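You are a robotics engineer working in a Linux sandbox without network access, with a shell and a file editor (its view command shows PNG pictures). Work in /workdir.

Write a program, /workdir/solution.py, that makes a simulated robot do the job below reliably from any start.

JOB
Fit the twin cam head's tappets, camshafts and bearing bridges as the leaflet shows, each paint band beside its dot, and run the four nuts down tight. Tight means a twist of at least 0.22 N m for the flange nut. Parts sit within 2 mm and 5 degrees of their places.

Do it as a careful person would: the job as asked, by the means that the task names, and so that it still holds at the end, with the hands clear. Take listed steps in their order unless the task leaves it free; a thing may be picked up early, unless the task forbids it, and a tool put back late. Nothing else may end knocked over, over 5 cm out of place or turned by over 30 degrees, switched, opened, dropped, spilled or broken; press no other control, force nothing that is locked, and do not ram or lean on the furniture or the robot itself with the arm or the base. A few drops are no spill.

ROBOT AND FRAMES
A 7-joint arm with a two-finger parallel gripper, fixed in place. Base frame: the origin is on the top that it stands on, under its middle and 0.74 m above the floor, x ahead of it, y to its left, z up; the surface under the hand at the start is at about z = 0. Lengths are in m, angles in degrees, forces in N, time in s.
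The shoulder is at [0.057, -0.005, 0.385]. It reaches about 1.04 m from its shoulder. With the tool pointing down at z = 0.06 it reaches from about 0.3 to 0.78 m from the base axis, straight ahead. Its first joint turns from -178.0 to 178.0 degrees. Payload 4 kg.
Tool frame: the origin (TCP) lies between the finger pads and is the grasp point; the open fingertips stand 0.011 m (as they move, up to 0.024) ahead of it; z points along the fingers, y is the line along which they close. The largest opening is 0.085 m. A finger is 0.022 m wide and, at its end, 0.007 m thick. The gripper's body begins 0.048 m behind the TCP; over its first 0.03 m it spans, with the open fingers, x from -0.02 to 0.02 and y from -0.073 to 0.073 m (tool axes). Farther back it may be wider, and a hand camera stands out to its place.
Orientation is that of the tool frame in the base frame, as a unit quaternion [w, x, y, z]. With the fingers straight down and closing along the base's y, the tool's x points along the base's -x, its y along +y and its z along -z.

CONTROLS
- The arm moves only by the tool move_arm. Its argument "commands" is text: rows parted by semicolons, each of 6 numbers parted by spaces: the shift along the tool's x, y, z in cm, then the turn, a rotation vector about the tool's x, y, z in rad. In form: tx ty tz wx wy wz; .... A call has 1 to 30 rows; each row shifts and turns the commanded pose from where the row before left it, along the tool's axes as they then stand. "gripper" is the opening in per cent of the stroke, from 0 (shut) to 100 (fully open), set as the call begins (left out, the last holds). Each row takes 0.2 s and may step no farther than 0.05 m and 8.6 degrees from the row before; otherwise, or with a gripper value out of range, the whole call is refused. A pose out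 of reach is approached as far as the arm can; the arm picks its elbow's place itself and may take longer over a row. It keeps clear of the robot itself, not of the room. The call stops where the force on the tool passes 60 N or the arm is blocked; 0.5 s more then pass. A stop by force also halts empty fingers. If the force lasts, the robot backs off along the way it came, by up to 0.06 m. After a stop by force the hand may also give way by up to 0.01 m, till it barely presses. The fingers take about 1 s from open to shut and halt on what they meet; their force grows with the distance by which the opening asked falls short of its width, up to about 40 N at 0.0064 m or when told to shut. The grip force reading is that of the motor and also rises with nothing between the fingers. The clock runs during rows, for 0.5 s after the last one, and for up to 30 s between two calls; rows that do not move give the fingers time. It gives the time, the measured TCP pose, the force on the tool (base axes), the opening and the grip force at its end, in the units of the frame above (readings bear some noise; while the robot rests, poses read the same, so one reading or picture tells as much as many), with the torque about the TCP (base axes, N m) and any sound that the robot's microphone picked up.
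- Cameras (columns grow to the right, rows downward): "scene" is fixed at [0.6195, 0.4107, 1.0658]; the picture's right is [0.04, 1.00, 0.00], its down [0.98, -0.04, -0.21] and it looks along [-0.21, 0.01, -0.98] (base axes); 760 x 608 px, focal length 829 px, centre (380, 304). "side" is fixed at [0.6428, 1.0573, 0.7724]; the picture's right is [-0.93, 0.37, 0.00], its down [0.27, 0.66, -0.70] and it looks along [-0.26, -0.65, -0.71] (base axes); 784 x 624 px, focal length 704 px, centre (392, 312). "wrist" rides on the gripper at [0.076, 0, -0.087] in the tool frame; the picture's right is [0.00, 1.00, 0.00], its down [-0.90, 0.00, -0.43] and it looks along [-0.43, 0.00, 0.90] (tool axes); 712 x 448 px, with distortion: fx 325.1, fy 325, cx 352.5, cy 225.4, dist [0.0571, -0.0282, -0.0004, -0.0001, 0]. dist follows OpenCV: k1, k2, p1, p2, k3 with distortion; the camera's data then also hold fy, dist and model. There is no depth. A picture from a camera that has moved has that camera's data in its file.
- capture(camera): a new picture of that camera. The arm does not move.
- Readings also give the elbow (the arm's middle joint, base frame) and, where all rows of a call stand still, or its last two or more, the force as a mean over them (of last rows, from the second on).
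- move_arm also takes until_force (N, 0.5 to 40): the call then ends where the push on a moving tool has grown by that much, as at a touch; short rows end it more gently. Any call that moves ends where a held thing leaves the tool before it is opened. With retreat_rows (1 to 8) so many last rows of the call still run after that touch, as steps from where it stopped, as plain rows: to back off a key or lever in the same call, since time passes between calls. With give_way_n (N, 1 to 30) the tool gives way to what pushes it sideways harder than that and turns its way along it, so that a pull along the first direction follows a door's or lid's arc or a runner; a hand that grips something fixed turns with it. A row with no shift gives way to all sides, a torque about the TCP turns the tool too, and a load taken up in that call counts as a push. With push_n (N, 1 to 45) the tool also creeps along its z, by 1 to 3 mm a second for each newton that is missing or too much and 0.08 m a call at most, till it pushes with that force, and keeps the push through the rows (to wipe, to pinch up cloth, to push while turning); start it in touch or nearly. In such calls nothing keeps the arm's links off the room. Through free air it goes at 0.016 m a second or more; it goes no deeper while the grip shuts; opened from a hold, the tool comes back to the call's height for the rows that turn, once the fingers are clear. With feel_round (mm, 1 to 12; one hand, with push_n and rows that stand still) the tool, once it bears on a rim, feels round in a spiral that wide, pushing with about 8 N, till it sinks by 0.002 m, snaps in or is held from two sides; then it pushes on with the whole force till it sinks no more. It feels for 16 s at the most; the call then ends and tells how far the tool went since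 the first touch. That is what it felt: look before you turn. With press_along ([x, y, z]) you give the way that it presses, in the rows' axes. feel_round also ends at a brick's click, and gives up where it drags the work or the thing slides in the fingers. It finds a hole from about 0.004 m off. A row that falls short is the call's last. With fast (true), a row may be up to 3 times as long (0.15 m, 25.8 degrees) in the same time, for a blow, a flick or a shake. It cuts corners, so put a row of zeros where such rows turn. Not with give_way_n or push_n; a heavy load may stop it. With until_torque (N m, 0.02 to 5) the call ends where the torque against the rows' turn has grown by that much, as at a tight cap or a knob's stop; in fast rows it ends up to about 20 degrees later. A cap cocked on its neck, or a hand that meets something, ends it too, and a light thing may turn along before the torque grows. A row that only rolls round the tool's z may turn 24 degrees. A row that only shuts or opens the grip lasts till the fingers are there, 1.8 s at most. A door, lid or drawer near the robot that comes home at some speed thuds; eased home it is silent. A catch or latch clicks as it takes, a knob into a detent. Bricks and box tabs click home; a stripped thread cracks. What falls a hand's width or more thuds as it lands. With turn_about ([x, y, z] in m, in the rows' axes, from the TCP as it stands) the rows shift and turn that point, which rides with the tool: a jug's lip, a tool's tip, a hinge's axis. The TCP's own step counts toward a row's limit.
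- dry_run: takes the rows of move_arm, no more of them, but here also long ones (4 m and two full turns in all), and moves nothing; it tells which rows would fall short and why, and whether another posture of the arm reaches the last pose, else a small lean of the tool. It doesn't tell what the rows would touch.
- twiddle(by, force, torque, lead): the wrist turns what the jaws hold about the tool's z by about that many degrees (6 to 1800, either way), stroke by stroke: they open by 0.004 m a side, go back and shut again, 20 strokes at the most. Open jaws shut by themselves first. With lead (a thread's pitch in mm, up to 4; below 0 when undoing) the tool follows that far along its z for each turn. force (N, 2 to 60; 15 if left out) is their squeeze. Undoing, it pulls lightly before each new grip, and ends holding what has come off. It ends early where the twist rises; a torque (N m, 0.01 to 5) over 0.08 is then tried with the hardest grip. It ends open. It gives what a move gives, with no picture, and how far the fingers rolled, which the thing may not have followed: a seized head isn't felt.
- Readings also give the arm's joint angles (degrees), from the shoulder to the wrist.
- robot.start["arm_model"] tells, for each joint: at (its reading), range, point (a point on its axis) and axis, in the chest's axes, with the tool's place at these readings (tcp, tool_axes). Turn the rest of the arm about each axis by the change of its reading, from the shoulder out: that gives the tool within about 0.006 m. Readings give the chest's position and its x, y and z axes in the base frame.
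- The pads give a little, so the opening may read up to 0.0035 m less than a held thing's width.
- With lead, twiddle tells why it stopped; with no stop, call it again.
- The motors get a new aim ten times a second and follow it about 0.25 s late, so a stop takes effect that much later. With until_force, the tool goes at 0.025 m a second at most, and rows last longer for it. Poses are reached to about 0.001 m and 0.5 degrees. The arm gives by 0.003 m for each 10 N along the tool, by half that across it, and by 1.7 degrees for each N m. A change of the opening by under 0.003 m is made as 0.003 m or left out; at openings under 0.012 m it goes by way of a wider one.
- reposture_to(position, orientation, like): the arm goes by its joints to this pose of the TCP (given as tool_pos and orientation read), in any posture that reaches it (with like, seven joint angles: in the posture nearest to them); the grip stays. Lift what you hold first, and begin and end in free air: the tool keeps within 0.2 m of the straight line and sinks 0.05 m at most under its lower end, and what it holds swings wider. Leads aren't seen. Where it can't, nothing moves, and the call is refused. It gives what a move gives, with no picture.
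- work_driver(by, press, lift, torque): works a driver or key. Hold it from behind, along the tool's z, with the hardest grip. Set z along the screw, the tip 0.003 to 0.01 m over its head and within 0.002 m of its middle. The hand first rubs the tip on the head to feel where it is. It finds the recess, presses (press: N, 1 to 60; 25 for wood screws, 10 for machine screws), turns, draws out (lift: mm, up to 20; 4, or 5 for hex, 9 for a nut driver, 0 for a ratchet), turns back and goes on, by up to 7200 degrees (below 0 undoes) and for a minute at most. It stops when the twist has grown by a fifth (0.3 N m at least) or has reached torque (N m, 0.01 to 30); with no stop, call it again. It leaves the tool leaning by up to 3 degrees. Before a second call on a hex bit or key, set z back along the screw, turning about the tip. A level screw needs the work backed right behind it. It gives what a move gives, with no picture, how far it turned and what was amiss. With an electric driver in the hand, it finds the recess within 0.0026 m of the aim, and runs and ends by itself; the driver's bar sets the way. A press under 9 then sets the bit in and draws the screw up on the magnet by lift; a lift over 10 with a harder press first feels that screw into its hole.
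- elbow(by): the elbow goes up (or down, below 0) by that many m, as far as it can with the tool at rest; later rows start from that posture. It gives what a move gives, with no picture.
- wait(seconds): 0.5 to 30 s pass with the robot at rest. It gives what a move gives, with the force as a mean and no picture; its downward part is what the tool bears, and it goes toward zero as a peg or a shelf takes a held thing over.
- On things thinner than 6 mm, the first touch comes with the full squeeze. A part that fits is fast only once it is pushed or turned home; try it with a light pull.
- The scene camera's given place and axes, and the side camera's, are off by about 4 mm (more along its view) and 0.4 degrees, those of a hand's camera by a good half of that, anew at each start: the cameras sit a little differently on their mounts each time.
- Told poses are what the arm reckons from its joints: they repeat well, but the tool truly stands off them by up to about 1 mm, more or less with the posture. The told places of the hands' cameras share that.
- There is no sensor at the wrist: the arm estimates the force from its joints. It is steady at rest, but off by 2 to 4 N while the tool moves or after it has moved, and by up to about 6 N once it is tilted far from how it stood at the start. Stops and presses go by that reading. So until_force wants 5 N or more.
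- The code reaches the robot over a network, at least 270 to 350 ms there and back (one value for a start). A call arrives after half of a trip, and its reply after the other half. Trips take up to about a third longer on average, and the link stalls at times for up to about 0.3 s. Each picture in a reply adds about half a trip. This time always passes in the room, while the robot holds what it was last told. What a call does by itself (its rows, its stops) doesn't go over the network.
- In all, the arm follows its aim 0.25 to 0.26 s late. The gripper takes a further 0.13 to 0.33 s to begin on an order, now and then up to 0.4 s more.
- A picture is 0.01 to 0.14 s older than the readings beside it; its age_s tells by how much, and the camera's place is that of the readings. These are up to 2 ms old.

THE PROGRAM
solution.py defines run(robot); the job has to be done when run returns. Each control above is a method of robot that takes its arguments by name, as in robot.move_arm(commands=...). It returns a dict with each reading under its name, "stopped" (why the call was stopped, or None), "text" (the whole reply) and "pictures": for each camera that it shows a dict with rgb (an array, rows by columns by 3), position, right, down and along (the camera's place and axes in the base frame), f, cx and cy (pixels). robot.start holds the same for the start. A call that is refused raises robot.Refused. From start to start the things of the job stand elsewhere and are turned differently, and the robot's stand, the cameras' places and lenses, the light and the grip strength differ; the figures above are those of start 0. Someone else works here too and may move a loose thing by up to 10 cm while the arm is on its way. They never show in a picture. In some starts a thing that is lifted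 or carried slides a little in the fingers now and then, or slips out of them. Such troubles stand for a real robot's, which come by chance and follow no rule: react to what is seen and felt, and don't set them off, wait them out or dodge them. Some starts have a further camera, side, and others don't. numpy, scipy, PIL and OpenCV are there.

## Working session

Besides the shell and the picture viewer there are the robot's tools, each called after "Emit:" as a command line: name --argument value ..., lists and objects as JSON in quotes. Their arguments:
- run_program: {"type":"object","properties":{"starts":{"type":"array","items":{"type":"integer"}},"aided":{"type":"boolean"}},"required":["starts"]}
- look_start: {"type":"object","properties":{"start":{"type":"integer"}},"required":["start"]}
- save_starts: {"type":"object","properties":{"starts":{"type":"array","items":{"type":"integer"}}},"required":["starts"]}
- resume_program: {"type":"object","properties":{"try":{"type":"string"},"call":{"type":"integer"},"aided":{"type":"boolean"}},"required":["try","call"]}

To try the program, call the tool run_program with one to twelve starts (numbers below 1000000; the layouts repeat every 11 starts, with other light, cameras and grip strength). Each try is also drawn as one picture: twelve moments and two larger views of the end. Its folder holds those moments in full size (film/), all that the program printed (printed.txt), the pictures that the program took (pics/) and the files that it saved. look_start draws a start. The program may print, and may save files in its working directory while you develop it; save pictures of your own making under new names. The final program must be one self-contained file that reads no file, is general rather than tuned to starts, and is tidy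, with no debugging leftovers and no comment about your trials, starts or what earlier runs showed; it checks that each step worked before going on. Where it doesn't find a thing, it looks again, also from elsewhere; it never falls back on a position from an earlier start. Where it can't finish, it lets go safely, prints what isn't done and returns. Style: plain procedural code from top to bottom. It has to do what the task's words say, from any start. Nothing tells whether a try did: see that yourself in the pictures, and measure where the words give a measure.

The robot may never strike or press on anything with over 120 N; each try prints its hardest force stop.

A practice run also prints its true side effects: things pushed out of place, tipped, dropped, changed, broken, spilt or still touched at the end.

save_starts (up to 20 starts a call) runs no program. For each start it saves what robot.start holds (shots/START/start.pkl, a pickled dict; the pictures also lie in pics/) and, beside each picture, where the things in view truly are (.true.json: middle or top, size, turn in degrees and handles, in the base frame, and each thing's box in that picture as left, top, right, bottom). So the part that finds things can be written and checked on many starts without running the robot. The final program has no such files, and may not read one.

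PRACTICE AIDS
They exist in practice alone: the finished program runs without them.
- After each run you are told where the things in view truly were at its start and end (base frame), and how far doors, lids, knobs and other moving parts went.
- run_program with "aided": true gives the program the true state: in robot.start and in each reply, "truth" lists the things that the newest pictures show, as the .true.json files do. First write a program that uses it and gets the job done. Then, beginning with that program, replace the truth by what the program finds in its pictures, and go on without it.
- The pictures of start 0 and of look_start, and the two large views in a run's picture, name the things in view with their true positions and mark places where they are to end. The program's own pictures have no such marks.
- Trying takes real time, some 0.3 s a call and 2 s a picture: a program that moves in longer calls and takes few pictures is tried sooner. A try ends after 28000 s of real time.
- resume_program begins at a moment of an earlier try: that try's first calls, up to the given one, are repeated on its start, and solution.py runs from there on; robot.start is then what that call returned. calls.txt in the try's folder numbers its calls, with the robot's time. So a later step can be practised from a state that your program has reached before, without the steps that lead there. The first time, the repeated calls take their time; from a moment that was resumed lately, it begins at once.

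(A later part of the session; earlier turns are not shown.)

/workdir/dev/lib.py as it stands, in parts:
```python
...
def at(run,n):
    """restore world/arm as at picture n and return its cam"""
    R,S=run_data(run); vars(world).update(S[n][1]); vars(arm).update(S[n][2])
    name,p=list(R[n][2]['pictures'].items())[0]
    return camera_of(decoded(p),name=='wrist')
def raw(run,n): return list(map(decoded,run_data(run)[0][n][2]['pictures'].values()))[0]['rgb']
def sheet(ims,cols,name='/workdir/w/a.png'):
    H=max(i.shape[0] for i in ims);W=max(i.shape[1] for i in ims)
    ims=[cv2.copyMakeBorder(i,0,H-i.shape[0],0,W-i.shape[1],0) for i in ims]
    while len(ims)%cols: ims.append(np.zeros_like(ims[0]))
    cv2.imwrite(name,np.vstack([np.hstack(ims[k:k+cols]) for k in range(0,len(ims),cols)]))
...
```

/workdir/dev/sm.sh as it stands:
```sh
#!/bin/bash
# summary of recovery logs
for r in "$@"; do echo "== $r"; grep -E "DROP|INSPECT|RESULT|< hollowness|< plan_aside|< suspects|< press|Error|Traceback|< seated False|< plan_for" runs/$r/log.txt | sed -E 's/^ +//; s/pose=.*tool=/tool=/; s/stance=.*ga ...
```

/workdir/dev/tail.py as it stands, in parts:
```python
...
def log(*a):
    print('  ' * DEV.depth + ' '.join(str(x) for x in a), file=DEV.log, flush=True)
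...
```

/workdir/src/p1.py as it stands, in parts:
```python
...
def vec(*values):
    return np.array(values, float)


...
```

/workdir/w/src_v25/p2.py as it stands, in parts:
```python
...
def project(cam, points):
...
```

```bash
cd /workdir; for r in 49 31; do echo == $r; grep -n -B6 -A5 -i "stopped" runs/032_start$r/log.txt | grep -v "as was asked" | grep -B6 -A4 -i "60\b.*N\|force" | cut -c1-260 | head -40; done
```

```text
== 49
85-      < height_over  0.008635
86-      > press inlet tappet <[-75.  28.  70.] y0.0>
87-        #42 t76.7 1r <[421.2 234.9 127.3] y156.3 l[ 0.  -0.2]> e[-0.2  0.5  0.6] F[ 0.6 -0.1  1.2] T0.07 g0.0/21 j7 119 gap=0 
88-        #43 t82.7 26r <[421.7 235.  171.1] y-23.9 l[0.1 0.1]> e[-0.   1.4  1.1] F[0.9 0.7 0. ] T0.09 g0.0/22 j7 -20  
89-        #44 t86.7 15r <[421.5 234.8 114.9] y-23.7 l[0.1 0.1]> e[-0.2  1.2  1.1] F[-0.6  0.5  0. ] T0.07 g0.0/22 j7 -14 until_force=14 
90-        < lower_to  0.00107
92-        < lower_to  0.00787
93-        #46 t91.6 3r <[421.3 233.4 133. ] y-23.7 l[0.1 0.1]> e[-0.4 -0.4 -0.7] F[ 0.2  0.2 -1.1] T0.11 g0.0/22 j7 -16  
94-      < press  -0.0001299
--
96-  < secure  None
--
588-      < height_over  0.00179
589-      > press bridge <[102.5   0.  104. ] y90.0>
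590-        #272 t466.1 1r <[269.5 327.4 161. ] y66.6 l[5.9 0.1]> e[0.6 0.1 0.1] F[-0.4  1.  -0.4] T0.00 g0.0/20 j7 52 gap=0 
591-        #273 t467.4 2r <[269.3 330.7 170.5] y66.5 l[-0.1 -0.2]> e[-1.   0.4  0.5] F[0.3 1.  0.8] T0.11 g0.0/21 j7 43  
592-        #274 t469.5 6r <[270.3 330.7 148.3] y66.5 l[-0.1 -0.2]> e[-0.   0.4  0.5] F[ 0.7 -0.4  0.3] T0.15 g0.0/21 j7 45 until_force=14 
593-        < lower_to  0.0005085
595-        < lower_to  0.008109
596-        #276 t473.9 3r <[270.3 330.5 168.1] y66.5 l[-0.1 -0.2]> e[-0.   0.1  0.2] F[ 0.8 -0.6  0. ] T0.15 g0.0/20 j7 43  
597-      < press  0.0001085
--
720-      #359 t662.5 9r <[478.9 292.4 135. ] y-162.5 l[ 0.2 -0.3]> e[ 0.1 -0.9 -0.1] F[-0.4  0.  -0.3] T0.13 g20.9/0 j7 124  
721-      #360 pic wrist settle[-0.2 -0.   0. ] e[-0. -0. -0.]
722-      < fit find_nut {nut <[478.9 292.6 112.4] y147.2> n56 s0.93 m0.60 d[0.1 0.  0. ] [-0.   0.  -2.4]}
723-      < find_nut  <[478.9 292.6 112.4] y147.2>
724-      #361 t665.5 7r <[478.7 292.6 132. ] y147.1 l[0.2 0.1]> e[-0.2 -0.   0.8] F[1.3 0.6 0. ] T0.17 g20.9/0 j7 81  
725-      #362 t667.5 1r <[478.  292.6 131.4] y147.1 l[0.2 0.1]> e[-0.9 -0.   0.2] F[ 0.9 -1.1  0.1] T0.16 g12.8/27 j7 81 gap=0 
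726:      #363 t670.2 16r <[479.5 292.9 128.6] y142.3 l[-0.3 -0.2]> e[ 0.6  0.3 -0.6] F[-0.2 -0.8  0.6] T0.15 g13.6/26 j7 77  stops so far: 1, the hardest at 60 N ; stopped in row 10: the force on the tool passed its limit at 60 N (the readings are from after 
727-      #364 t671.6 2r <[479.2 292.7 128.9] y142.3 l[-0.6 -0.6]> e[3.3 0.8 0.3] F[5.6 1.7 0.1] T0.23 g13.6/27 j7 76  stops so far: 1, the hardest at 60 N
728-      #365 t673.6 1r <[479.1 292.7 128.8] y142.6 l[-0.6 -0.4]> e[3.2 0.8 0.2] F[-0.3  0.  -0.1] T0.05 g20.9/0 j7 76 gap=0.021 stops so far: 1, the hardest at 60 N
729-      #366 t675.6 6r <[475.6 292.  133.6] y-157.7 l[-0.7  0.1]> e[-0.3  0.1  0. ] F[0.9 0.3 0.9] T0.10 g20.9/0 j7 127  stops so far: 1, the hardest at 60 N
730-      #367 pic wrist settle[-0.1 -0.2 -0.2] e[-0. -0. -0.]
731-      < fit find_nut {nut <[479.6 293.2 112.4] y146.2> n50 s0.83 m0.59 d[ 0. -0.  0.] [-0.   0.   4.2]}
732-      < find_nut  <[479.6 293.2 112.4] y146.2>
733-      #368 t678.8 8r <[478.9 293.3 131.1] y146.0 tilt180 to0> e[-0.7  0.1 -0.1] F[ 0.7 -0.5  0.8] T0.03 g20.9/0 j7 80  stops so far: 1, the hardest at 60 N
734-      #369 t680.3 1r <[479.1 293.  131.2] y146.2 l[ 0.  -0.1]> e[-0.5 -0.2  0. ] F[ 0.6 -0.9  0.6] T0.04 g13.3/27 j7 81 gap=0 stops so far: 1, the hardest at 60 N
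735:      #370 t681.7 20r <[478.6 293.4 130.8] y143.2 l[-0.1 -0. ]> e[-1.   0.2  0.6] F[ 0.8 -0.7 -0.4] T0.27 g13.3/26 j7 78 until_torque=0.22 stops so far: 1, the hardest at 60 N ; stopped in row 3: the torque grew by the amount asked; the commanded pose is n
736-      #371 t683.0 2r <[478.9 293.2 130.8] y139.5 l[0.2 0.1]> e[ 0.3 -0.2  0. ] F[-0.9  1.3  0.4] T0.25 g13.6/27 j7 76  stops so far: 1, the hardest at 60 N
737-      #372 t684.2 2r <[479.2 292.9 130.8] y135.3 l[0.2 0.1]> e[ 0.6 -0.5  0. ] F[ 0.   0.  -0.5] T0.24 g13.9/27 j7 72  stops so far: 1, the hardest at 60 N
== 31
751-      #398 t684.6 6r <[378.  -54.6 135.4] y103.4 l[ 0.1 -0.2]> e[ 0.  -0.3 -0.3] F[ 0.6  0.6 -1.1] T-0.07 g20.7/0 j7 70  
752-      #399 pic wrist settle[0.  0.4 0.4] e[0. 0. 0.]
753-      < fit find_nut {nut <[378.9 -54.4 112.4] y-8.3> n54 s0.95 m0.78 d[-0.   0.1  0. ] [-0.  -0.  -3.6]}
754-      < find_nut  <[378.9 -54.4 112.4] y-8.3>
755-      #400 t686.5 2r <[379.2 -54.  131.3] y111.8 l[ 0.1 -0.2]> e[0.3 0.3 0.1] F[ 1.1 -0.4  0.1] T-0.05 g20.7/0 j7 75  
756-      #401 t688.1 1r <[379.1 -54.5 131.2] y111.8 l[ 0.1 -0.1]> e[ 0.2 -0.2  0. ] F[-0.4 -1.  -0.1] T-0.02 g13.2/33 j7 75 gap=0 
757:      #402 t690.2 16r <[379.2 -54.9 128.7] y112.2 l[-0.3 -0.1]> e[ 0.3 -0.6 -0.5] F[ 0.6 -2.7  1.6] T0.16 g13.2/33 j7 74  stops so far: 1, the hardest at 60 N ; stopped in row 7: the force on the tool passed its limit at 60 N (the readings are from after t
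758-      #403 t691.7 1r <[379.2 -54.9 128.6] y112.2 l[-0.5 -0.1]> e[ 0.   0.  -0.1] F[ 1.4 -2.1  0.4] T0.16 g21.3/0 j7 74 gap=0.021 stops so far: 1, the hardest at 60 N
759-      #404 t692.9 2r <[378.9 -54.9 133.3] y112.2 l[-0.5 -0.1]> e[-0.3  0.  -0.4] F[ 1.6 -2.  -1. ] T0.17 g21.3/0 j7 75  stops so far: 1, the hardest at 60 N
760-      #405 pic wrist settle[ 0.1  0.1 -0.2] e[-0.  0. -0.]
761-      < fit find_nut {nut <[379.1 -54.2 112.4] y-6.1> n58 s0.97 m0.65 d[0.1 0.1 0. ] [-0.  -0.   1.8]}
762-      < find_nut  <[379.1 -54.2 112.4] y-6.1>
763-      #406 t694.6 1r <[380.2 -54.7 130.9] y113.9 l[0.3 0. ]> e[ 1.  -0.5 -0.3] F[ 2.5 -1.8 -1.1] T0.11 g21.3/0 j7 77  stops so far: 1, the hardest at 60 N
764-      #407 t696.0 1r <[379.4 -54.7 131.8] y113.7 l[0.1 0.1]> e[ 0.2 -0.5  0.6] F[ 1.8 -2.5  0.8] T0.06 g13.2/33 j7 77 gap=0 stops so far: 1, the hardest at 60 N
765:      #408 t697.4 21r <[379.1 -54.4 131.5] y108.1 l[0.1 0.1]> e[-0.1 -0.2  1.3] F[ 1.7 -0.1 -0.3] T0.13 g13.5/33 j7 73 until_torque=0.22 stops so far: 1, the hardest at 60 N ; stopped in row 3: the torque grew by the amount asked; the commanded pose is now
766-      #409 t698.6 2r <[379.  -54.3 131.5] y104.5 l[0.2 0.1]> e[-0.1  0.1  0. ] F[ 1.6 -0.6  0. ] T0.16 g14.1/33 j7 70  stops so far: 1, the hardest at 60 N
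767-      #410 t700.5 1r <[379.1 -54.4 131.5] y103.9 l[0.1 0.1]> e[0. 0. 0.] F[ 1.6 -0.5 -0.2] T-0.08 g20.7/0 j7 70 gap=0.021 stops so far: 1, the hardest at 60 N
768-      #411 t701.8 2r <[379.2 -54.7 136.7] y103.9 l[0.1 0.1]> e[ 0.1 -0.3  0.2] F[ 1.6 -0.5 -1. ] T-0.11 g20.7/0 j7 71  stops so far: 1, the hardest at 60 N
769-      #412 pic wrist settle[-0.1 -0.2 -0.4] e[-0. -0. -0.]
770-      < fit find_nut {nut <[379.  -54.4 112.4] y-7.1> n59 s0.98 m0.75 d[-0.2 -0.1  0. ] [-0.  -0.  -3.3]}
771-      < find_nut  <[379.  -54.4 112.4] y-7.1>
772-      #413 t703.6 2r <[379.1 -54.6 131.1] y112.7 l[0.2 0.1]> e[ 0.1 -0.2 -0. ] F[ 1.7 -1.4  0.7] T0.23 g20.7/0 j7 76  stops so far: 1, the hardest at 60 N
773-      #414 t705.0 1r <[378.9 -54.6 131. ] y112.6 l[0.1 0.1]> e[-0.1 -0.2 -0.1] F[ 1.7 -1.6  0.7] T0.29 g12.9/33 j7 76 gap=0 stops so far: 1, the hardest at 60 N
774:      #415 t707.1 16r <[379.2 -55.2 129. ] y112.6 l[-0.1 -0.1]> e[ 0.2 -0.8 -0.1] F[0.7 0.3 1.4] T0.12 g12.9/32 j7 75  stops so far: 2, the hardest at 60 N ; stopped in row 7: the force on the tool passed its limit at 60 N (the readings are from after the 
775-      #416 t708.7 1r <[379.2 -55.2 128.9] y112.6 l[-0.1  0.1]> e[ 0.   0.  -0.1] F[ 0.9 -0.7  0.4] T0.12 g21.3/0 j7 75 gap=0.021 stops so far: 2, the hardest at 60 N
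776-      #417 t709.9 2r <[379.1 -55.  133. ] y112.6 l[-0.1 -0.1]> e[-0.1  0.2 -1. ] F[ 1.1 -1.  -0.9] T0.10 g21.3/0 j7 76  stops so far: 2, the hardest at 60 N
777-      #418 pic wrist settle[0.2 0.1 0.2] e[ 0.  0. -0.]
778-      < fit find_nut {nut <[379.  -54.  112.4] y53.2> n59 s0.98 m0.65 d[-0.2  0.2  0. ] [-0.   0.   6.5]}
779-      < find_nut  <[379.  -54.  112.4] y53.2>
780-      #419 t711.6 1r <[379.1 -54.2 131.1] y113.4 l[-0.1  0.1]> e[ 0.1 -0.2 -0.1] F[ 1.5 -1.5  0. ] T0.07 g21.3/0 j7 76  stops so far: 2, the hardest at 60 N
781-      #420 t713.0 1r <[379.3 -54.3 131.3] y113.3 l[-0.2  0. ]> e[ 0.3 -0.3  0.1] F[ 1.1 -1.5 -0.3] T0.00 g13.2/34 j7 76 gap=0 stops so far: 2, the hardest at 60 N
782:      #421 t714.4 21r <[379.1 -54.3 130.9] y108.8 l[-0.1 -0.1]> e[ 0.1 -0.3  0.7] F[1.2 0.7 0.3] T0.16 g13.5/33 j7 73 until_torque=0.22 stops so far: 2, the hardest at 60 N ; stopped in row 3: the torque grew by the amount asked; the commanded pose is now 
783-      #422 t715.6 2r <[379.  -54.2 130.8] y105.0 l[-0.2  0. ]> e[-0.1  0.1 -0.1] F[ 2.1 -0.3  0.8] T0.15 g14.1/33 j7 70  stops so far: 2, the hardest at 60 N
784-      #423 t717.0 1r <[379.  -54.2 130.8] y104.7 tilt180 to0> e[-0.1  0.1 -0.1] F[ 2.4 -0.2  0.2] T-0.06 g20.7/0 j7 70 gap=0.021 stops so far: 2, the hardest at 60 N
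785-      #424 t718.3 2r <[378.9 -53.8 166. ] y104.8 l[-0.2  0. ]> e[-0.2  0.5  0.1] F[-0.6 -0.8 -0.8] T0.03 g20.7/0 j7 76  stops so far: 2, the hardest at 60 N
786-    < run_down  True
787-  < secure  None
--
849-      #461 t796.3 22r <[370.7  39.8 140.5] y137.5 l[-0.1 -0. ]> e[-0.1 -0.4 -0.2] F[ 1.1  0.5 -0.6] T-0.08 g21.3/0 j7 79  stops so far: 2, the hardest at 60 N
850-      #462 pic wrist settle[ 0.3  0.4 -0.2] e[ 0.1 -0.  -0.2]
```

```bash
cd /workdir && W=260 dev/sm.sh 032_start13 032_start41 | grep -v "< plan_for  {" ; grep -n "UNFLIP\|thud\|crack" runs/032_start*/log.txt | cut -c1-60,150-330
```

```text
== 032_start13
INSPECT bridge #306 got [103.2 399.3  17.5] tilt143 truth [103. 398.  17.] y-95 tilt144
< plan_for  None
< plan_aside  None
INSPECT bridge #341 got [103.2 399.3  17.7] tilt144 truth [103. 398.  17.] y-95 tilt144
< plan_for  None
< plan_aside  None
INSPECT bridge #376 got [103.2 399.2  17.8] tilt143 truth [103. 398.  17.] y-95 tilt144
< plan_for  None
< plan_aside  None
INSPECT bridge #410 got [103.2 399.3  17.9] tilt143 truth [103. 398.  17.] y-95 tilt144
< plan_for  None
< plan_aside  None
INSPECT bridge #445 got [103.4 399.2  17.6] tilt143 truth [103. 398.  17.] y-95 tilt144
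< plan_for  None
< plan_aside  None
INSPECT bridge #480 got [103.3 399.1  17.7] tilt144 truth [103. 398.  17.] y-95 tilt144
< plan_for  None
< plan_aside  None
INSPECT bridge #514 got [103.2 399.1  17.9] tilt143 truth [103. 398.  17.] y-95 tilt144
< plan_for  None
< plan_aside  None
INSPECT bridge #549 got [103.4 399.2  17.7] tilt143 truth [103. 398.  17.] y-95 tilt144
< plan_for  None
< plan_aside  None
INSPECT bridge #584 got [103.2 399.3  18. ] tilt144 truth [103. 398.  17.] y-95 tilt144
< plan_for  None
< plan_aside  None
INSPECT bridge #618 got [103.3 399.2  17.9] tilt143 truth [103. 398.  17.] y-95 tilt144
< plan_for  None
< plan_aside  None
INSPECT bridge #653 got [103.3 399.3  17.6] tilt143 truth [103. 398.  17.] y-95 tilt144
< plan_for  None
< plan_aside  None
INSPECT bridge #688 got [103.1 399.2  17.9] tilt144 truth [103. 398.  17.] y-95 tilt144
< plan_for  None
< plan_aside  None
INSPECT bridge #722 got [103.2 399.3  17.7] tilt143 truth [103. 398.  17.] y-95 tilt144
< plan_for  None
< plan_aside  None
INSPECT bridge #757 got [103.2 399.2  17.5] tilt143 truth [103. 398.  17.] y-95 tilt144
== 032_start41
INSPECT inlet camshaft #258 got [ -5.9 247.8  33.2] tilt30 truth [-13. 250.  32.] y174 tilt33
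< suspects  [[216.8 336.6  88. ] [205.9 334.2  98.7] [657.3 430.9   4. ]]
INSPECT inlet camshaft #353 got [217.3 334.   87.7] tilt17 truth [219. 341.  86.] y78 tilt16
INSPECT inlet camshaft #388 got [217.3 332.7  87.4] tilt7 truth [219. 340.  86.] y78 tilt0
INSPECT inlet camshaft #423 got [217.4 331.8  87.1] tilt4 truth [219. 340.  86.] y79 tilt7
< press  0.0005477
INSPECT nut #750 got False truth [130. 268.   8.] y-96 tilt104
< suspects  []
< suspects  [[130.3 267.5   6. ]]
INSPECT nut #797 got False truth [130. 268.   8.] y-96 tilt104
< suspects  []
< suspects  [[131.7 269.7   6. ]]
INSPECT nut #1113 got False truth [130. 268.   8.] y-96 tilt104
runs/032_start13/log.txt:571:    #273 t448.9 17r <[113.7 38276  heard: thud ; stopped in row 7: the held thing left the tool; the commanded pose is now the measured one
```

```bash
cd /workdir && ls runs/030_start43 w | head -150 | tr '\n' ' '; tail -25 runs/030_start43/solution.py 2>/dev/null; tail -12 runs/030_start43/printed.txt; cat runs/030_start43/calls.txt | tail -32 | cut -c1-200
```

```text
runs/030_start43: calls.txt film film.png pics printed.txt solution.py  w: a.png b.png ba.pkl c.png camcases.pkl camcases2.pkl drops.py dry.pkl e1.py e24.py e25.py e26.py e30.py e31.py e32.py e33.py e34.py e35.py e90.py ends020.pkl i_0.png i_1.png i_10.png i_11.png i_2.png i_3.png i_4.png i_5.png i_6.png i_7.png i_8.png i_9.png insp.py m0.png m1.png m2.png mount0.pkl o.txt o1.txt o2.txt smoke sol_026.py src_v14 src_v16 src_v19 src_v20 src_v21 src_v22 src_v23 src_v24 src_v25 sus.py t1.py t10.py t11.py t12.py t13.py t14.py t15.py t16.py t17.py t18.py t19.py t2.py t20.py t21.py t22.py t23.py t24.py t25.py t26.py t27.py t28.py t29.py t3.py t30.py t31.py t4.py t40.py t41.py t42.py t43.py t44.py t45.py t46.py t47.py t48.py t5.py t50.py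 t51.py t52.py t53.py t54.py t55.py t56.py t57.py t58.py t59.py t6.py t60.py t61.py t62.py t63.py t64.py t65.py t66.py t67.py t68.py t69.py t7.py t70.py t71.py t72.py t73.py t74.py t75.py t76.py t77.py t78.py t8.py t9.py v_b0.png v_b1.png v_b2.png v_g0.png v_g1.png v_g2.png v_g3.png x_head.py     def align(ny):
        roll((yaw() - ny - 30) % 60 - 60)
    Z = (0, 0, 0, 0)
    shut = lambda: mv([Z], 'shut', gripper=0)
    wide = lambda: mv([Z], 'open', gripper=25)
    def level(z=0.1313):
        for _ in range(2): mv([(0, 0, (S['r']['tool_pos'][2] - z) * 1000, 0)], 'level')
    mv([Z]); nut(); mv([(-2, 1.8, 4.6, -0.8)]); shut(); roll(24)
    for k in range(9):
        r = mv([Z, (0, 0, 0, 3)])
        if r['finger_gap'] > 0.0138: break
    wide(); align(nut())
    print('--- 120 deg/s')
    for k in range(2):
        shut(); mv([(0, 0, 0, 23.9), Z]); wide(); align(nut())
    print('--- fast')
    for k in range(3):
        shut(); mv([(0, 0, 0, 25), (0, 0, 0, 25), (0, 0, 0, 25), Z], fast=True)
        wide(); align(nut())
    print('--- press')
    for push in (15, 30, 40):
        shut(); mv([Z] * 8, push_n=push)
        for k in range(3): mv([(0, 0, 0, 3)] * 2, push_n=push)
        wide(); mv([(0, 0, -8, 0)]); level(); align(nut())
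    mv([(0, 0, -30, 0)])
shut p [424.  352.4 129.4] y-47.8 F [4.1, 0.2, -0.3] T0.10 g12.7/27 
 p [424.6 352.7 128.6] y-47.8 F [-6.6, -5.8, 43.8] T0.08 g13.2/27 
 p [425.  352.3 128.5] y-53.5 F [-6.1, -5.3, 38.6] T0.16 g13.7/27 
 p [425.1 352.2 128.5] y-59.7 F [-6.4, -7.9, 41.4] T0.24 g13.9/27 
 p [425.3 352.  128.4] y-65.8 F [-4.0, -5.1, 37.2] T0.19 g14.4/27 
open p [425.9 352.1 127.9] y-65.9 F [0.6, -0.6, 2.3] T-0.01 g20.8/0 
 p [425.9 352.4 127.3] y-65.9 F [1.7, -0.6, 20.6] T0.00 g21.6/2 
level p [425.2 352.1 127.4] y-66.0 F [2.9, -0.6, 14.2] T-0.06 g21.1/2 
level p [425.1 352.  127.6] y-66.0 F [4.6, 0.9, 7.3] T-0.09 g21.6/2 
NUT [0.424, 0.355, 0.108] 162.0 head 175.0 [0.326, 0.411, 0.058] REL 47.0
roll -18 p [425.3 350.3 128. ] y-48.4 F [3.1, -1.2, 7.7] T-0.03 g21.1/1 
 p [421.6 350.8 153.1] y-48.0 F [1.2, -1.2, -0.2] T-0.10 g20.8/0 
473 869.7 s move_arm
474 870.9 s move_arm
475 872.3 s move_arm
476 874.2 s move_arm
477 875.2 s move_arm
478 876.3 s move_arm
479 877.3 s move_arm
480 877.6 s capture
481 879.0 s move_arm
482 880.6 s move_arm
483 883.1 s move_arm
484 884.4 s move_arm
485 885.6 s move_arm
486 886.8 s move_arm
487 889.0 s move_arm
488 890.0 s move_arm
489 891.1 s move_arm
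490 892.1 s move_arm
491 892.4 s capture
492 893.9 s move_arm
493 895.5 s move_arm
494 898.0 s move_arm
495 899.2 s move_arm
496 900.4 s move_arm
497 901.8 s move_arm
498 903.7 s move_arm
499 904.7 s move_arm
500 905.9 s move_arm
501 906.9 s move_arm
502 907.2 s capture
503 908.6 s move_arm
504 909.7 s move_arm
```

```bash
cd /workdir && grep -n "stopped in row.*60 N\|> fit_part\|> secure\|< run_down\|> set_aside\|< insert\|< pick" runs/032_start41/log.txt | cut -c1-230 | sed -n '28,200p'
```

```text
323:  > secure ('exhaust tappet', (array([ 0. , -0. ,  0.1]), array([[1., 0., 0.],
334:> fit_part exhaust tappet
348:  < pick  True
361:  < insert  True
364:  > secure ('exhaust tappet', (array([ 0.1, -0. ,  0.1]), array([[1., 0., 0.],
400:> fit_part inlet camshaft
447:  < pick  True
450:  < insert  False
560:  < pick  True
573:  < insert  True
645:  < pick  True
658:  < insert  True
695:  < pick  True
708:  < insert  True
738:  > secure ('inlet camshaft', (array([0. , 0. , 0.1]), array([[1., 0., 0.],
749:> fit_part exhaust camshaft
763:  < pick  True
776:  < insert  True
779:  > secure ('exhaust camshaft', (array([ 0. , -0. ,  0.1]), array([[1., 0., 0.],
811:> fit_part bridge
825:  < pick  True
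838:  < insert  True
841:  > secure ('bridge', (array([-0.1,  0. ,  0.1]), array([[ 0., -1.,  0.],
852:> fit_part bridge
866:  < pick  True
880:  < insert  True
883:  > secure ('bridge', (array([0.1, 0. , 0.1]), array([[ 0., -1.,  0.],
922:> fit_part nut
936:  < pick  True
949:  < insert  True
952:  > secure ('nut', (array([-0.1, -0. ,  0.1]), array([[1., 0., 0.],
1069:      #626 t1045.0 16r <[271.2 216.6 129.5] y-172.8 l[-0.1  0. ]> e[ 0.5 -0.3  0.3] F[ 1.5 -1.2  1.3] T0.05 g12.9/31 j7 83  stops so far: 1, the hardest at 60 N ; stopped in row 5: the force on the tool passed its limit at 60
1086:      #639 t1062.7 16r <[271.7 217.1 129.2] y-172.9 l[-0.3  0.3]> e[ 1.  -0.1  0.1] F[ 2.2 -1.1  0.4] T-0.13 g13.3/32 j7 82  stops so far: 2, the hardest at 60 N ; stopped in row 5: the force on the tool passed its limit at 6
1102:      #651 t1078.5 16r <[270.6 216.8 129.2] y-173.2 l[-0.7  0.4]> e[ 0.  -0.3  0.1] F[ 1.1 -1.2  2.3] T0.02 g12.9/31 j7 81  stops so far: 3, the hardest at 60 N ; stopped in row 6: the force on the tool passed its limit at 60
1120:      #665 t1096.8 16r <[270.5 216.9 129.2] y-173.3 l[-0.5  0.1]> e[ 0.2 -0.2  0.2] F[-0.2 -0.8  2.8] T-0.19 g13.3/31 j7 81  stops so far: 4, the hardest at 60 N ; stopped in row 6: the force on the tool passed its limit at 6
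1136:      #677 t1122.3 16r <[270.4 216.7 129.4] y-174.4 l[-0.7  0.3]> e[-0.2 -0.2  0.6] F[-0.2 -2.6  1.3] T-0.13 g13.3/31 j7 80  stops so far: 5, the hardest at 60 N ; stopped in row 6: the force on the tool passed its limit at 6
1153:      #690 t1139.1 16r <[270.6 216.6 129.4] y-174.6 l[-0.4  0.4]> e[ 0.8 -0.2  0.6] F[ 0.5 -1.3  1.3] T-0.04 g13.3/30 j7 80  stops so far: 6, the hardest at 60 N ; stopped in row 5: the force on the tool passed its limit at 6
1171:      #704 t1159.6 16r <[269.6 216.4 129.5] y-176.1 l[ 0.1 -0.1]> e[-0.2 -0.2  0.7] F[ 0.5 -1.9  1.4] T0.15 g12.9/31 j7 80  stops so far: 7, the hardest at 60 N ; stopped in row 6: the force on the tool passed its limit at 60
1174:    < run_down  False
1177:> fit_part nut
1190:  < pick  True
1206:  < insert  True
1209:  > secure ('nut', (array([-0.1,  0. ,  0.1]), array([[1., 0., 0.],
1231:    < run_down  None
1335:  < pick  True
1348:  < insert  True
1351:  > secure ('nut', (array([-0.1,  0. ,  0.1]), array([[1., 0., 0.],
1476:      #914 t1567.3 16r <[176.  236.2 129.6] y-172.9 l[-0.8 -0.2]> e[-0.  -0.4  0.4] F[ 2.7 -1.5  1.5] T-0.14 g12.9/31 j7 54  stops so far: 8, the hardest at 60 N ; stopped in row 8: the force on the tool passed its limit at 6
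1497:    < run_down  True
1500:> fit_part nut
1513:  < pick  True
1527:  < insert  True
1530:  > secure ('nut', (array([ 0.1, -0. ,  0.1]), array([[1., 0., 0.],
1676:    < run_down  True
1679:> fit_part nut
```

```bash
cd /workdir && sed -n '1174,1335p' runs/032_start41/log.txt | grep -v "pic wrist\|parts_in\|head_in" | cut -c1-215 | sed -E 's/stops so far: [0-9]+, the hardest at 60 N//' | head -120
```

```text
    < run_down  False
  < secure  None
< fit_part  True
> fit_part nut
  < step_at  None
  < plan_for  {grip=<[ 0.   0.  18.8] y0.0 tilt180 to0> take=<[566.1 371.5  19. ] y107.8> put=<[-102.5   47.3  120. ] y0.0>}
  > pick {nut <[566.1 371.5  19. ] y47.8> n80 s0.99 m0.70 d[-0.3  0.2  0. ] [-0.  -0.  -0.2]} {grip=<[ 0.   0.  18.8] y0.0 tilt180 to0> take=<[566.1 371.5  19. ] y107.8> put=<[-102.5   47.3  120. ] y0.0>}
    #709 t1166.8 12r <[565.6 372.7 170.4] y108.0 l[-0.  -0.2]> e[-0.5  1.2  0.4] F[-0.6 -0.1  1.2] T0.09 g21.1/0 j7 56  
    < fit pick {nut <[566.  371.7  19. ] y108.2> n76 s0.94 m0.72 d[0.2 0.1 0. ] [ 0.  -0.   0.4]}
    #711 t1169.1 4r <[565.3 371.   70.3] y108.0 l[0.1 0.1]> e[-0.7 -0.7 -0.6] F[ 0.1 -0.9  0.7] T0.03 g21.1/0 j7 55  
    < fit pick {nut <[566.1 371.8  18.8] y109.1> n155 s0.95 m0.75 d[ 0.1 -0.2 -0.2] [0.  0.  0.9]}
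    #713 t1172.4 9r <[566.5 372.3  37.3] y109.0 l[0.3 0.1]> e[ 0.4  0.5 -0.5] F[-0.5  0.2 -0.9] T0.08 g21.1/0 j7 56 until_force=7 
    < lower_to  -0.0005201
    #714 t1174.1 1r <[566.4 372.3  37.6] y109.0 l[-0.1 -0.1]> e[ 0.3  0.5 -0.2] F[ 1.  -0.5  0.8] T0.10 g13.3/31 j7 56 gap=0 
  < pick  True
  > insert {grip=<[ 0.   0.  18.8] y0.0 tilt180 to0> take=<[566.1 371.5  19. ] y107.8> put=<[-102.5   47.3  120. ] y0.0>}
    #715 t1178.6 17r <[177.7 233.3 169.5] y78.9 l[0.2 0. ]> e[ 0.4 -1.4 -0.5] F[ 0.7 -0.3  0.3] T-0.04 g12.9/31 j7 -6  
    < fit measure_held {nut <[177.9 233.3 150.8] y78.9> n16 s0.62 m0.66 d[-0.1  0.3 -0. ] [-0. -0.  0.]}
    < fit measure_held {nut <[177.9 233.3 150.9] y78.9> n15 s0.58 m0.66 d[-0.   0.3 -0.2] [-0. -0. -0.]}
    < fit track_head {head <[242.1 327.2   0. ] y78.9> n109 s0.90 m0.67 d[ 0.9  0.8 -0. ] [-0.   0.  -0.1]}
    #717 t1180.5 2r <[176.4 235.8 157.5] y78.9 l[0.1 0.1]> e[-0.1 -0.2 -0. ] F[ 1.2 -0.8  0.6] T0.09 g12.9/31 j7 -8  
    < fit track_head {head <[242.3 327.2   0. ] y78.9> n96 s0.86 m0.67 d[ 0.1 -0.2  0. ] [ 0.  0. -0.]}
    #719 t1182.6 3r <[176.9 236.4 146.1] y78.9 l[0.1 0.1]> e[ 0.2  0.4 -0.4] F[ 0.3 -0.1  0.6] T-0.08 g12.9/31 j7 -10 until_force=8 
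    < lower_to  -0.000415
    #720 t1184.1 2r <[176.8 236.5 140.6] y78.9 l[0.1 0.1]> e[0.1 0.5 1.9] F[ 0.1 -0.1  1.8] T-0.21 g12.9/31 j7 -10 until_force=8  ; stopped in row 2: the force on the tool changed
    < lower_to  0.001865
    #721 t1185.2 1r <[177.  236.7 140.5] y78.9 l[0.1 0.1]> e[0.3 0.7 1.8] F[ 0.4 -0.5  6.3] T-0.21 g12.9/31 j7 -10 until_force=18 
    < lower_to  0.001765
  < insert  True
  #722 t1187.1 1r <[177.  236.8 140.5] y78.9 l[0.1 0.1]> e[0.3 0.8 1.8] F[ 1.4 -0.9  0.9] T-0.18 g18.3/0 j7 -10 gap=0.0178 
  #723 t1188.3 2r <[176.9 236.1 178.8] y78.9 l[0.2 0. ]> e[0.2 0.1 0.1] F[0.9 0.5 0.1] T0.06 g18.3/0 j7 -6  
  > secure ('nut', (array([-0.1,  0. ,  0.1]), array([[1., 0., 0.],
       [0., 1., 0.],
       [0., 0., 1.]]))) 0.12
    > run_down <[-102.5   47.3  120. ] y0.0>
      #724 t1189.9 1r <[176.8 236.2 178.5] y78.9 l[0.2 0. ]> e[ 0.1  0.2 -0.2] F[ 0.7  0.4 -0.1] T0.07 g21.1/0 j7 -6 gap=0.021 
      #725 t1193.9 16r <[176.9 236.1 170.8] y-161.0 l[ 0.1 -0. ]> e[0.7 0.4 0.8] F[ 1.5 -1.1  0.2] T0.05 g21.1/0 j7 80  
      #726 t1195.2 2r <[176.6 236.2 175.9] y-161.1 l[ 0.1 -0. ]> e[0.4 0.5 0.9] F[ 0.8 -0.3  0.3] T0.20 g21.1/0 j7 81  
      < fit find_nut {nut <[169.8 233.6 120. ] y95.2> n28 s0.47 m0.41 d[ 0.4 -0.2  0. ] [-0.  -0.  -7.7]}
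      < find_nut  None
      > find_nut_again <[-102.5   47.3  120. ] y0.0> 0.12
        > find_head
          #728 t1197.8 5r <[245.6 328.7 246.5] y-163.9 l[ 0.2 -0. ]> e[ 0.3  0.6 -0.1] F[ 1.7 -0.6  0.5] T0.11 g21.1/0 j7 97  
        < find_head  True
        #730 t1201.5 5r <[178.4 235.3 170.3] y-161.2 l[-0.1 -0.3]> e[-0.3  0.1  0.3] F[ 1.1 -0.4  0.8] T0.00 g21.1/0 j7 80  
        #731 t1202.8 2r <[178.1 235.3 150.8] y-161.1 l[ 0.1 -0.2]> e[-0.6  0.1 -0. ] F[ 0.5 -1.   0.3] T-0.05 g21.1/0 j7 74  
        < fit find_nut {nut <[181.1 241.8 120. ] y82.7> n17 s0.41 m0.35 d[ 0.   0.1 -0. ] [-0.  -0.   3.9]}
        < find_nut  None
      < find_nut_again  None
    < run_down  None
  < secure  None
  > inspect nut [176.1 235.7 116. ] <[176.1 235.7 120. ] y78.9>
    #733 t1204.8 2r <[179.  235.6 170.2] y-161.2 l[-0.1 -0.3]> e[0.6 0.4 0.2] F[ 1.1 -1.5  0.7] T-0.16 g21.1/0 j7 80  
    #734 t1207.1 1r <[178.9 235.6 170. ] y-161.2 l[ 0.1 -0.2]> e[ 0.5  0.4 -0. ] F[ 1.  -1.3  0.7] T-0.16 g85.0/0 j7 80 gap=0.0852 
    #736 t1208.5 1r <[167.4 232.4 169.7] y-161.2 l[-0.2  0.2]> e[-0.1 -0.4 -0.3] F[ 0.2 -0.5  1.3] T-0.06 g85.0/0 j7 77  
    #737 t1209.6 1r <[167.7 232.5 166. ] y-161.2 l[-0.1  0.1]> e[ 0.2 -0.3  0.2] F[ 1.  -0.4  1. ] T-0.08 g85.0/0 j7 76 until_force=12 
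    #740 t1213.9 12r <[173.7 244.9 169.4] y108.6 l[-0.1  0.2]> e[ 0.6  0.5 -0.6] F[ 0.  -0.3 -1.1] T-0.09 g85.0/0 j7 13  
    #741 t1215.1 1r <[173.5 244.7 165.3] y108.8 l[-0.1  0.2]> e[ 0.4  0.3 -0.5] F[ 0.7 -0.5  0.3] T-0.01 g85.0/0 j7 12 until_force=12 
    #744 t1219.4 12r <[185.6 238.9 170.4] y18.6 l[-0.2  0.3]> e[0.7 0.3 0.4] F[ 2.2 -0.5  1.3] T-0.09 g85.0/0 j7 -45  
    #745 t1220.6 1r <[185.  238.8 166.1] y18.9 l[-0.2  0.3]> e[0.1 0.2 0.3] F[ 2.2 -0.6  0.9] T-0.04 g85.0/0 j7 -45 until_force=12 
    #748 t1225.0 12r <[179.1 227.5 169.8] y-71.2 tilt180 to-0> e[ 0.1  0.5 -0.2] F[ 1.3 -0.1  1.4] T-0.05 g85.0/0 j7 -106  
    #749 t1226.0 1r <[178.7 226.5 165.1] y-71.0 l[-0.  -0.2]> e[-0.3 -0.5 -0.6] F[ 0.8 -0.5 -0.1] T0.00 g85.0/0 j7 -105 until_force=12 
    < lying_at  {score=-0.1887 edges=0.2128 hue=-0.8038 pose=<[174.  235.6 112. ] y84.1 tilt3 to148>}
    < lying_at  {score=-0.09481 edges=0.2059 hue=-0.5518 pose=<[165.  233.  113.2] y-80.3 tilt107 to96>}
  < inspect  False
  INSPECT nut #750 got False truth [130. 268.   8.] y-96 tilt104
  > find_part nut [178.1 235.1   0. ]
    > find_head
      #751 t1234.8 5r <[244.1 329.6 246.3] y-72.9 l[-0.2  0. ]> e[ 0.  -0.  -0.3] F[ 0.3 -1.7  0.3] T-0.06 g85.0/0 j7 -120  
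    < find_head  True
    > survey [(array([0.6, 0.3, 0. ]), 0.33, ['inlet tappet', 'exhaust tappet', 'nut'], np.float64(1.0405312266804243)) (array([0.2, 0.3, 0. ]), 0.44, [], np.float64(0.5309142923921435)) (array([-0. ,  0.3,  0. ]), 
      #753 t1242.1 22r <[606.4 342.6 252.4] y91.0 l[-0.1  0.2]> e[ 0.2 -0.2 -0.5] F[ 1.2 -0.2  0.9] T-0.12 g85.0/0 j7 53  
      #755 t1246.0 11r <[242. 364. 358.] y91.0 tilt180 to0> e[-1.1 -0.  -1.1] F[ 1.5 -0.6  0.4] T0.13 g85.0/0 j7 20  
      #757 t1250.0 9r <[-19.3 333.  253.2] y91.0 l[ 0.1 -0.1]> e[0.5 0.9 0.4] F[ 1.9 -2.1  0.1] T0.01 g85.0/0 j7 -26  
      #759 t1255.7 21r <[-21.9 313.3 253.5] y-106.0 l[-0.1 -0.3]> e[0.5 0.4 0.7] F[-0.1  0.5  1.5] T-0.10 g85.0/0 j7 105  
      #762 t1266.6 43r <[244.6 288.1 360.9] y-89.1 l[-0.1 -0.1]> e[0.2 0.6 1.8] F[-0.2  0.7  0.6] T0.01 g85.0/0 j7 -148  
      #764 t1270.4 11r <[606.1 324.2 253.9] y-88.9 l[-0.  -0.2]> e[-0.4  1.   1. ] F[-0.3 -1.1  1.2] T0.16 g85.0/0 j7 -120  
    < survey  [pic754 pic756 pic758 pic760]
    > suspects nut [pic754 pic756 pic758 pic760] [178.1 235.1   0. ]
      < lying_at  {score=0.4131 edges=0.314 hue=0.2476 pose=<[132.9 267.2   2. ] y140.0 tilt180 to0>}
    < suspects  []
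    #766 pic scene settle[0. 0. 0.] e[-0.6  0.3  0.5]
    > survey [(array([0.5, 0.3, 0. ]), 0.3, {'inlet tappet': Part(shape='tappet', tray='blue', width=0.028, height=0.024, rest=0.029, bite=0.017, play=0.009, entry=0.016, short=0.01, slack=0.002), 'exhaust tappet': 
      #767 t1279.9 23r <[485. 332. 224.] y92.4 l[-0.  -0.3]> e[-0.3 -0.2  0.1] F[ 0.9  0.7 -0.2] T0.09 g85.0/0 j7 28  
      #769 t1284.1 12r <[ 73.7 316.  224.7] y92.3 l[ 0.1 -0.1]> e[ 0.2 -2.2  0.8] F[1.2 0.5 0. ] T-0.03 g85.0/0 j7 -26  
      #771 t1286.8 5r <[178.3 236.9 223.8] y92.3 l[0.1 0.1]> e[ 0.3 -0.2 -0.1] F[-0.3  0.5  0.5] T0.12 g85.0/0 j7 -1  
      #773 t1293.0 23r <[178.4 232.5 223.7] y-86.6 l[-0.1  0.1]> e[ 0.2 -0.5 -0.2] F[0.7 0.1 0.1] T-0.05 g85.0/0 j7 -152  
      #775 t1295.5 5r <[ 74.2 314.2 223.6] y-62.7 l[-0.1  0.1]> e[-0.3 -0.1 -0.2] F[1.8 0.4 1.3] T0.04 g85.0/0 j7 -160  
      #777 t1299.5 12r <[485.9 328.1 223.4] y-87.7 l[ 0.1 -0.2]> e[ 0.4  0.  -0.5] F[ 0.1 -1.5  0.7] T-0.21 g85.0/0 j7 -128  
    < survey  [pic768 pic770 pic772 pic774]
    > suspects nut [pic768 pic770 pic772 pic774] [178.1 235.1   0. ]
      < lying_at  {score=0.5 edges=0.3585 hue=0.3538 pose=<[130.3 267.5  10. ] y0.0>}
      < lying_at  {score=0.2358 edges=0.2958 hue=-0.1499 pose=<[130.4 354.7   9.3] y-7.8 tilt100 to172>}
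      < lying_at  {score=0.2787 edges=0.3723 hue=-0.234 pose=<[127.2 226.   12.3] y180.0 tilt100 to0>}
      < lying_at  {score=0.1619 edges=0.2793 hue=-0.2935 pose=<[135.2 320.   11.3] y180.0 tilt100 to0>}
      < lying_at  {score=0.093 edges=0.2988 hue=-0.5145 pose=<[106.2 385.6  11.4] y49.9 tilt105 to-94>}
      < lying_at  {score=0.1325 edges=0.337 hue=-0.5113 pose=<[ 44.2 390.9  11.3] y86.1 tilt100 to-94>}
    < suspects  [[130.3 267.5   6. ]]
    > inspect nut [130.3 267.5   6. ] None
      #780 t1312.6 10r <[164.6 223.  169.6] y-59.6 l[ 2.9 -3. ]> e[ 0.6  0.  -0.4] F[ 1.4 -0.6  0.4] T-0.13 g85.0/0 j7 -138  
      #781 t1314.6 2r <[164.3 223.2 143.1] y-59.8 l[ 2.9 -3.1]> e[ 0.3  0.2 -0.2] F[ 1.6 -1.4  2.1] T-0.16 g85.0/0 j7 -140 until_force=12 
      #784 t1319.2 14r <[184.1 299.1 170.2] y30.4 l[0.4 0. ]> e[0.1 0.3 0.2] F[ 1.7 -1.   0.2] T0.11 g85.0/0 j7 -75  
      #785 t1321.3 2r <[184.  299.  140.3] y30.1 l[ 0.2 -0.1]> e[ 0.   0.2 -0.3] F[-0.4 -1.2 -0.6] T0.09 g85.0/0 j7 -80 until_force=12 
      #788 t1325.9 14r <[109.7 302.8 169.8] y120.7 l[-0.1 -0.3]> e[ 0.1 -0.  -0.2] F[ 0.1 -1.5  0.5] T-0.06 g85.0/0 j7 -18  
      #789 t1329.3 3r <[109.4 302.6 106.4] y120.4 l[-0.  -0.2]> e[-0.2 -0.2 -0.2] F[0.2 0.4 0.3] T0.02 g85.0/0 j7 -33 until_force=12 
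      #791 dry would fall short: row 6 (row 6: the arm would meet the robot's body; short by 0.038 m and 
      #792 dry would fall short: row 6 (row 6: the arm would meet the robot's body; short by 0.01 m and 0
      #794 t1335.2 15r <[ 79.1 245.3 170.7] y-149.8 l[2.9 2.8]> e[0.1 0.  0.7] F[-0.2  0.3  0. ] T0.19 g85.0/0 j7 52  
      #795 elbow [339.  179.9 643.8] -> [132.9 156.2 768.8] tool moved [-0.3 -0.3 -0.4] j7 105 chest axes: [[1.0, 0.0, 0.0], [0.0, 1.0, 0.0], [0.0, 0.0, 1.0]] 
      #796 t1340.3 2r <[ 78.9 245.2 143. ] y-149.8 l[2.6 2.7]> e[-0.1 -0.1 -0.3] F[-0.4 -1.1  1.2] T0.01 g85.0/0 j7 100 until_force=12 
      < lying_at  {score=0.6137 edges=0.419 hue=0.4866 pose=<[129.  270.8   7.8] y-155.3 tilt101 to99>}
    < inspect  False
    INSPECT nut #797 got False truth [130. 268.   8.] y-96 tilt104
  < find_part  None
  < step_at  None
  #798 t1348.5 1r <[ 78.9 245.5 143.2] y-149.8 l[2.6 2.7]> e[ 0.  -0.2  0.1] F[-0.4 -1.2  1.3] T0.02 g20.7/0 j7 100 gap=0.021 
  < plan_for  {grip=<[ 0.   0.  18.8] y0.0 tilt180 to0> take=<[613.4 391.2  19. ] y108.9> put=<[-102.5   47.3  120. ] y0.0>}
  > pick {nut <[613.4 391.2  19. ] y48.9> n80 s1.00 m0.80 d[0.1 0.  0. ] [-0.  -0.   0.9]} {grip=<[ 0.   0.  18.8] y0.0 tilt180 to0> take=<[613.4 391.2  19. ] y108.9> put=<[-102.5   47.3  120. ] y0.0>}
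    #801 t1353.7 17r <[613.  392.8 169.5] y109.2 l[0.1 0.2]> e[-0.4  1.6 -0.5] F[-1.  -1.7 -0.4] T-0.02 g20.7/0 j7 76  
    < fit pick {nut <[612.5 388.   19. ] y109.2> n79 s0.96 m0.74 d[-2.8  1.8  0. ] [0.  0.  0.3]}
```

```bash
cd /workdir && cat dev/lib.py; cat w/insp.py | head -60; ls dev; ls runs/032_start41/pics | sed -n '1,3p;$p'
```

```text
import pickle, glob, json, time
for f in ('p1','p2','p3'): exec(compile(open('/workdir/src/%s.py'%f).read(),f,'exec'))
np.set_printoptions(precision=4, suppress=True, linewidth=200)
def load(f): return pickle.load(open(f,'rb'))
arm.bias=np.zeros(3); world.mount=(np.zeros(3),np.eye(3)); world.balance=np.ones(3,np.float32); world.fitted=[]; world.held=None; world.pans=[]; world.balked=[]; world.homes={}; world.easel=np.zeros((0,3))
def truth_of(s):
    T={}
    for f in glob.glob(f'/workdir/shots/{s}/pics/*.true.json'):
        for t in json.load(open(f))['things']: T[(t['name'],tuple(t['centre']))]=t
    return list(T.values())
def draw(cam,things,name=None,sc=2):
    im=np.nan_to_num(cam.image,nan=128).clip(0,255).astype(np.uint8)[:,:,::-1]; im=cv2.resize(im,None,fx=sc,fy=sc,interpolation=cv2.INTER_CUBIC)
    for k,pose in things:
        for u,v in project(cam,outline_of(k,pose,cam)[:,0]): cv2.circle(im,(int(round((u+.5)*sc-.5)),int(round((v+.5)*sc-.5))),1,(0,255,255),-1)
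    if name: cv2.imwrite(name,im)
    return im
def cam_from(f,gap=None):
    p=load(f); arm.pose=(p['p'],p['R']); arm.gap=p.get('gap',0.0852) if gap is None else gap
    return camera_of(p,True)
def stream(f):
    out=[]
    with open(f,'rb') as h:
        while True:
            try: out.append(pickle.load(h))
            except EOFError: return out
import warnings; warnings.simplefilter('ignore')
_cache={}
def run_data(run):
    if run not in _cache: _cache[run]=(stream('/workdir/runs/%s/replies.pkl'%run),{s[0]:s for s in stream('/workdir/runs/%s/states.pkl'%run)})
    return _cache[run]
def decoded(p): return dict(p,rgb=cv2.imdecode(p['rgb'],cv2.IMREAD_COLOR))
def at(run,n):
    """restore world/arm as at picture n and return its cam"""
    R,S=run_data(run); vars(world).update(S[n][1]); vars(arm).update(S[n][2])
    name,p=list(R[n][2]['pictures'].items())[0]
    return camera_of(decoded(p),name=='wrist')
def raw(run,n): return list(map(decoded,run_data(run)[0][n][2]['pictures'].values()))[0]['rgb']
def sheet(ims,cols,name='/workdir/w/a.png'):
    H=max(i.shape[0] for i in ims);W=max(i.shape[1] for i in ims)
    ims=[cv2.copyMakeBorder(i,0,H-i.shape[0],0,W-i.shape[1],0) for i in ims]
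    while len(ims)%cols: ims.append(np.zeros_like(ims[0]))
    cv2.imwrite(name,np.vstack([np.hstack(ims[k:k+cols]) for k in range(0,len(ims),cols)]))
def sh(t): return '{%s %s y%.1f n%d s%.2f m%.2f d%s %s}'%(t.kind,(t.pose[0]*1000).round(1),heading(t.pose[1][:,0])/DEG,t.count,t.share,t.match,(t.shift[:3]*1000).round(1),(t.shift[3:]/DEG).round(1))
def stream(f):
    out=[]
    with open(f,'rb') as h:
        while True:
            try: out.append(pickle.load(h))
            except EOFError: return out
def run_data(run):
    if run not in _cache:
        _cache.clear(); _cache[run]=(stream('/workdir/runs/%s/replies.pkl'%run),{s[0]:s for s in stream('/workdir/runs/%s/states.pkl'%run)})
    return _cache[run]
def truth_at(run,n):
    t=run_data(run)[0][n][2].get('truth',[]); return t['things'] if isinstance(t,dict) else t
exec(open('/workdir/w/drops.py').read())
def inspections(*runs):
    out=[]
    for run in runs:
        cur=None
        for l in open('/workdir/runs/%s/log.txt'%run):
            m=re.search(r'> inspect (.*?) \[(.*?)\]',l)
            if m: cur=SimpleNamespace(run=run,kind=m.group(1),spot=vec(*m.group(2).split())/1000,pics=[],expected='<' in l[m.end():])
            m=re.search(r'#(\d+) pic wrist',l)
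            if m and cur: cur.pics.append(int(m.group(1)))
            m=re.search(r'INSPECT .*? #(\d+) got (.*) truth ?(?:\[(.*?)\] y(\S+) tilt(\S+))?',l)
            if m:
                cur.n=int(m.group(1)); cur.got=m.group(2); cur.c=vec(*m.group(3).split())/1000 if m.group(3) else None
                cur.tilt=int(m.group(5)) if m.group(3) else None; cur.yaw=float(m.group(4)) if m.group(3) else None
                cur.real=cur.c is not None and norm(cur.c-cur.spot)<0.03
                out.append(cur); cur=None
    return out
def cams_of(i):
    cams=[at(i.run,n) for n in i.pics]
    if not cams: return []
    boxes=loose_boxes()+head_boxes(); ring=around(i.spot+0.004*UP,0.005,6)
    return [without(c,[b for b in boxes if hidden(eye_of(c)[0],ring,[b]).any()]) for c in cams]
def label(im,t): cv2.putText(im,t,(2,12),0,.42,(0,255,255),1); return im
base0.py
base1.py
build.py
e1.py
e2.py
e3.py
e4.py
e5.py
e6.py
e7.py
e8.py
ed.py
lib.py
mont.py
o_cam.py
o_mix.py
o_tap.py
off.py
pics.py
sm.sh
smoke.py
tail.py
x_deep.py
x_drop.py
x_offset.py
x_short.py
x_slip.py
x_truth.py
000_scene.json
000_scene.png
000_side.json
998_wrist.png
```

```bash
cd /workdir && cat > w/t80.py <<'EOF'
import re,glob,sys
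import numpy as np
rows=[]
for f in sorted(glob.glob('/workdir/runs/0[23]*/log.txt')):
    L=open(f).read().split('\n'); kind=None
    for i,l in enumerate(L):
        m=re.search(r'> pick \{(.*?) <',l)
        if m: kind=m.group(1)
        if '> insert' in l: seq=[]; mh=[]
        if kind=='nut':
            m=re.search(r'< lower_to\s+(\S+)',l)
            if m and 'seq' in dir(): seq.append(float(m.group(1))*1000)
            if 'feel_in' in l: seq.append(99)
            if '< insert' in l:
                nxt=next((x for x in L[i:] if '< find_nut ' in x),'')
                rows.append((f.split('/')[-2],l.split()[-1],[round(s,1) for s in seq[1:]],'None' not in nxt))
one=np.array([r[2][0] for r in rows if len(r[2])==1]); print(len(rows),len(one),np.percentile(one,[0,5,25,50,75,95,99,100]))
for r in rows:
    if len(r[2])!=1 or not r[3] or r[2][0]>1.2: print(r)
EOF
python3 w/t80.py
cat > w/t81.py <<'EOF'
exec(open('/workdir/dev/lib.py').read())
run='032_start41'
ims=[]
for n in (716,718,727,782,786,790,797):
    try: c=at(run,n)
    except Exception as e: print(n,e); continue
    p=vec(.130,.268,.008) if n>740 else vec(.177,.236,.12)
    u,v=project(c,p).astype(int); im=cv2.copyMakeBorder(raw(run,n),60,60,60,60,0)[v:v+120,u:u+120,::-1]
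    ims.append(cv2.resize(im,None,fx=3,fy=3,interpolation=cv2.INTER_CUBIC))
sheet(ims,4)
EOF
python3 w/t81.py
```

```text
165 153 [-1.2 -0.6 -0.2  0.   0.5  1.6  1.8  2. ]
('021_start0', 'True', [2.6, 2.4, 99], True)
('021_start0', 'True', [1.7], True)
('022_start10', 'True', [1.9, -0.0], True)
('022_start13', 'True', [1.3], True)
('022_start27', 'True', [1.7], True)
('022_start28', 'True', [1.3], True)
('022_start28', 'True', [1.4], True)
('022_start30', 'True', [2.6, 2.4, 99], True)
('022_start39', 'True', [2.1, -0.2], True)
('022_start40', 'True', [1.6], True)
('024_start28', 'True', [1.6], True)
('024_start30', 'True', [2.7, 2.5, 99], True)
('024_start31', 'True', [1.7], True)
('024_start41', 'True', [1.7], False)
('026_start42', 'True', [1.8], True)
('026_start45', 'True', [1.5], True)
('026_start46', 'True', [3.7, 3.4, 99], True)
('026_start48', 'True', [1.8], True)
('026_start49', 'True', [2.6, 2.6, 99], True)
('026_start50', 'True', [2.4, 2.0], True)
('026_start52', 'True', [1.6], True)
('026_start52', 'True', [2.0, 1.5], True)
('026_start52', 'True', [1.5], True)
('032_start30', 'True', [2.6, 2.3, 99], True)
('032_start30', 'True', [1.6], True)
('032_start41', 'True', [1.3], True)
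('032_start41', 'True', [1.9, 1.8], False)
('032_start43', 'True', [2.0], True)
('032_start45', 'True', [1.6], True)
('032_start48', 'True', [1.8, 0.7], True)
```

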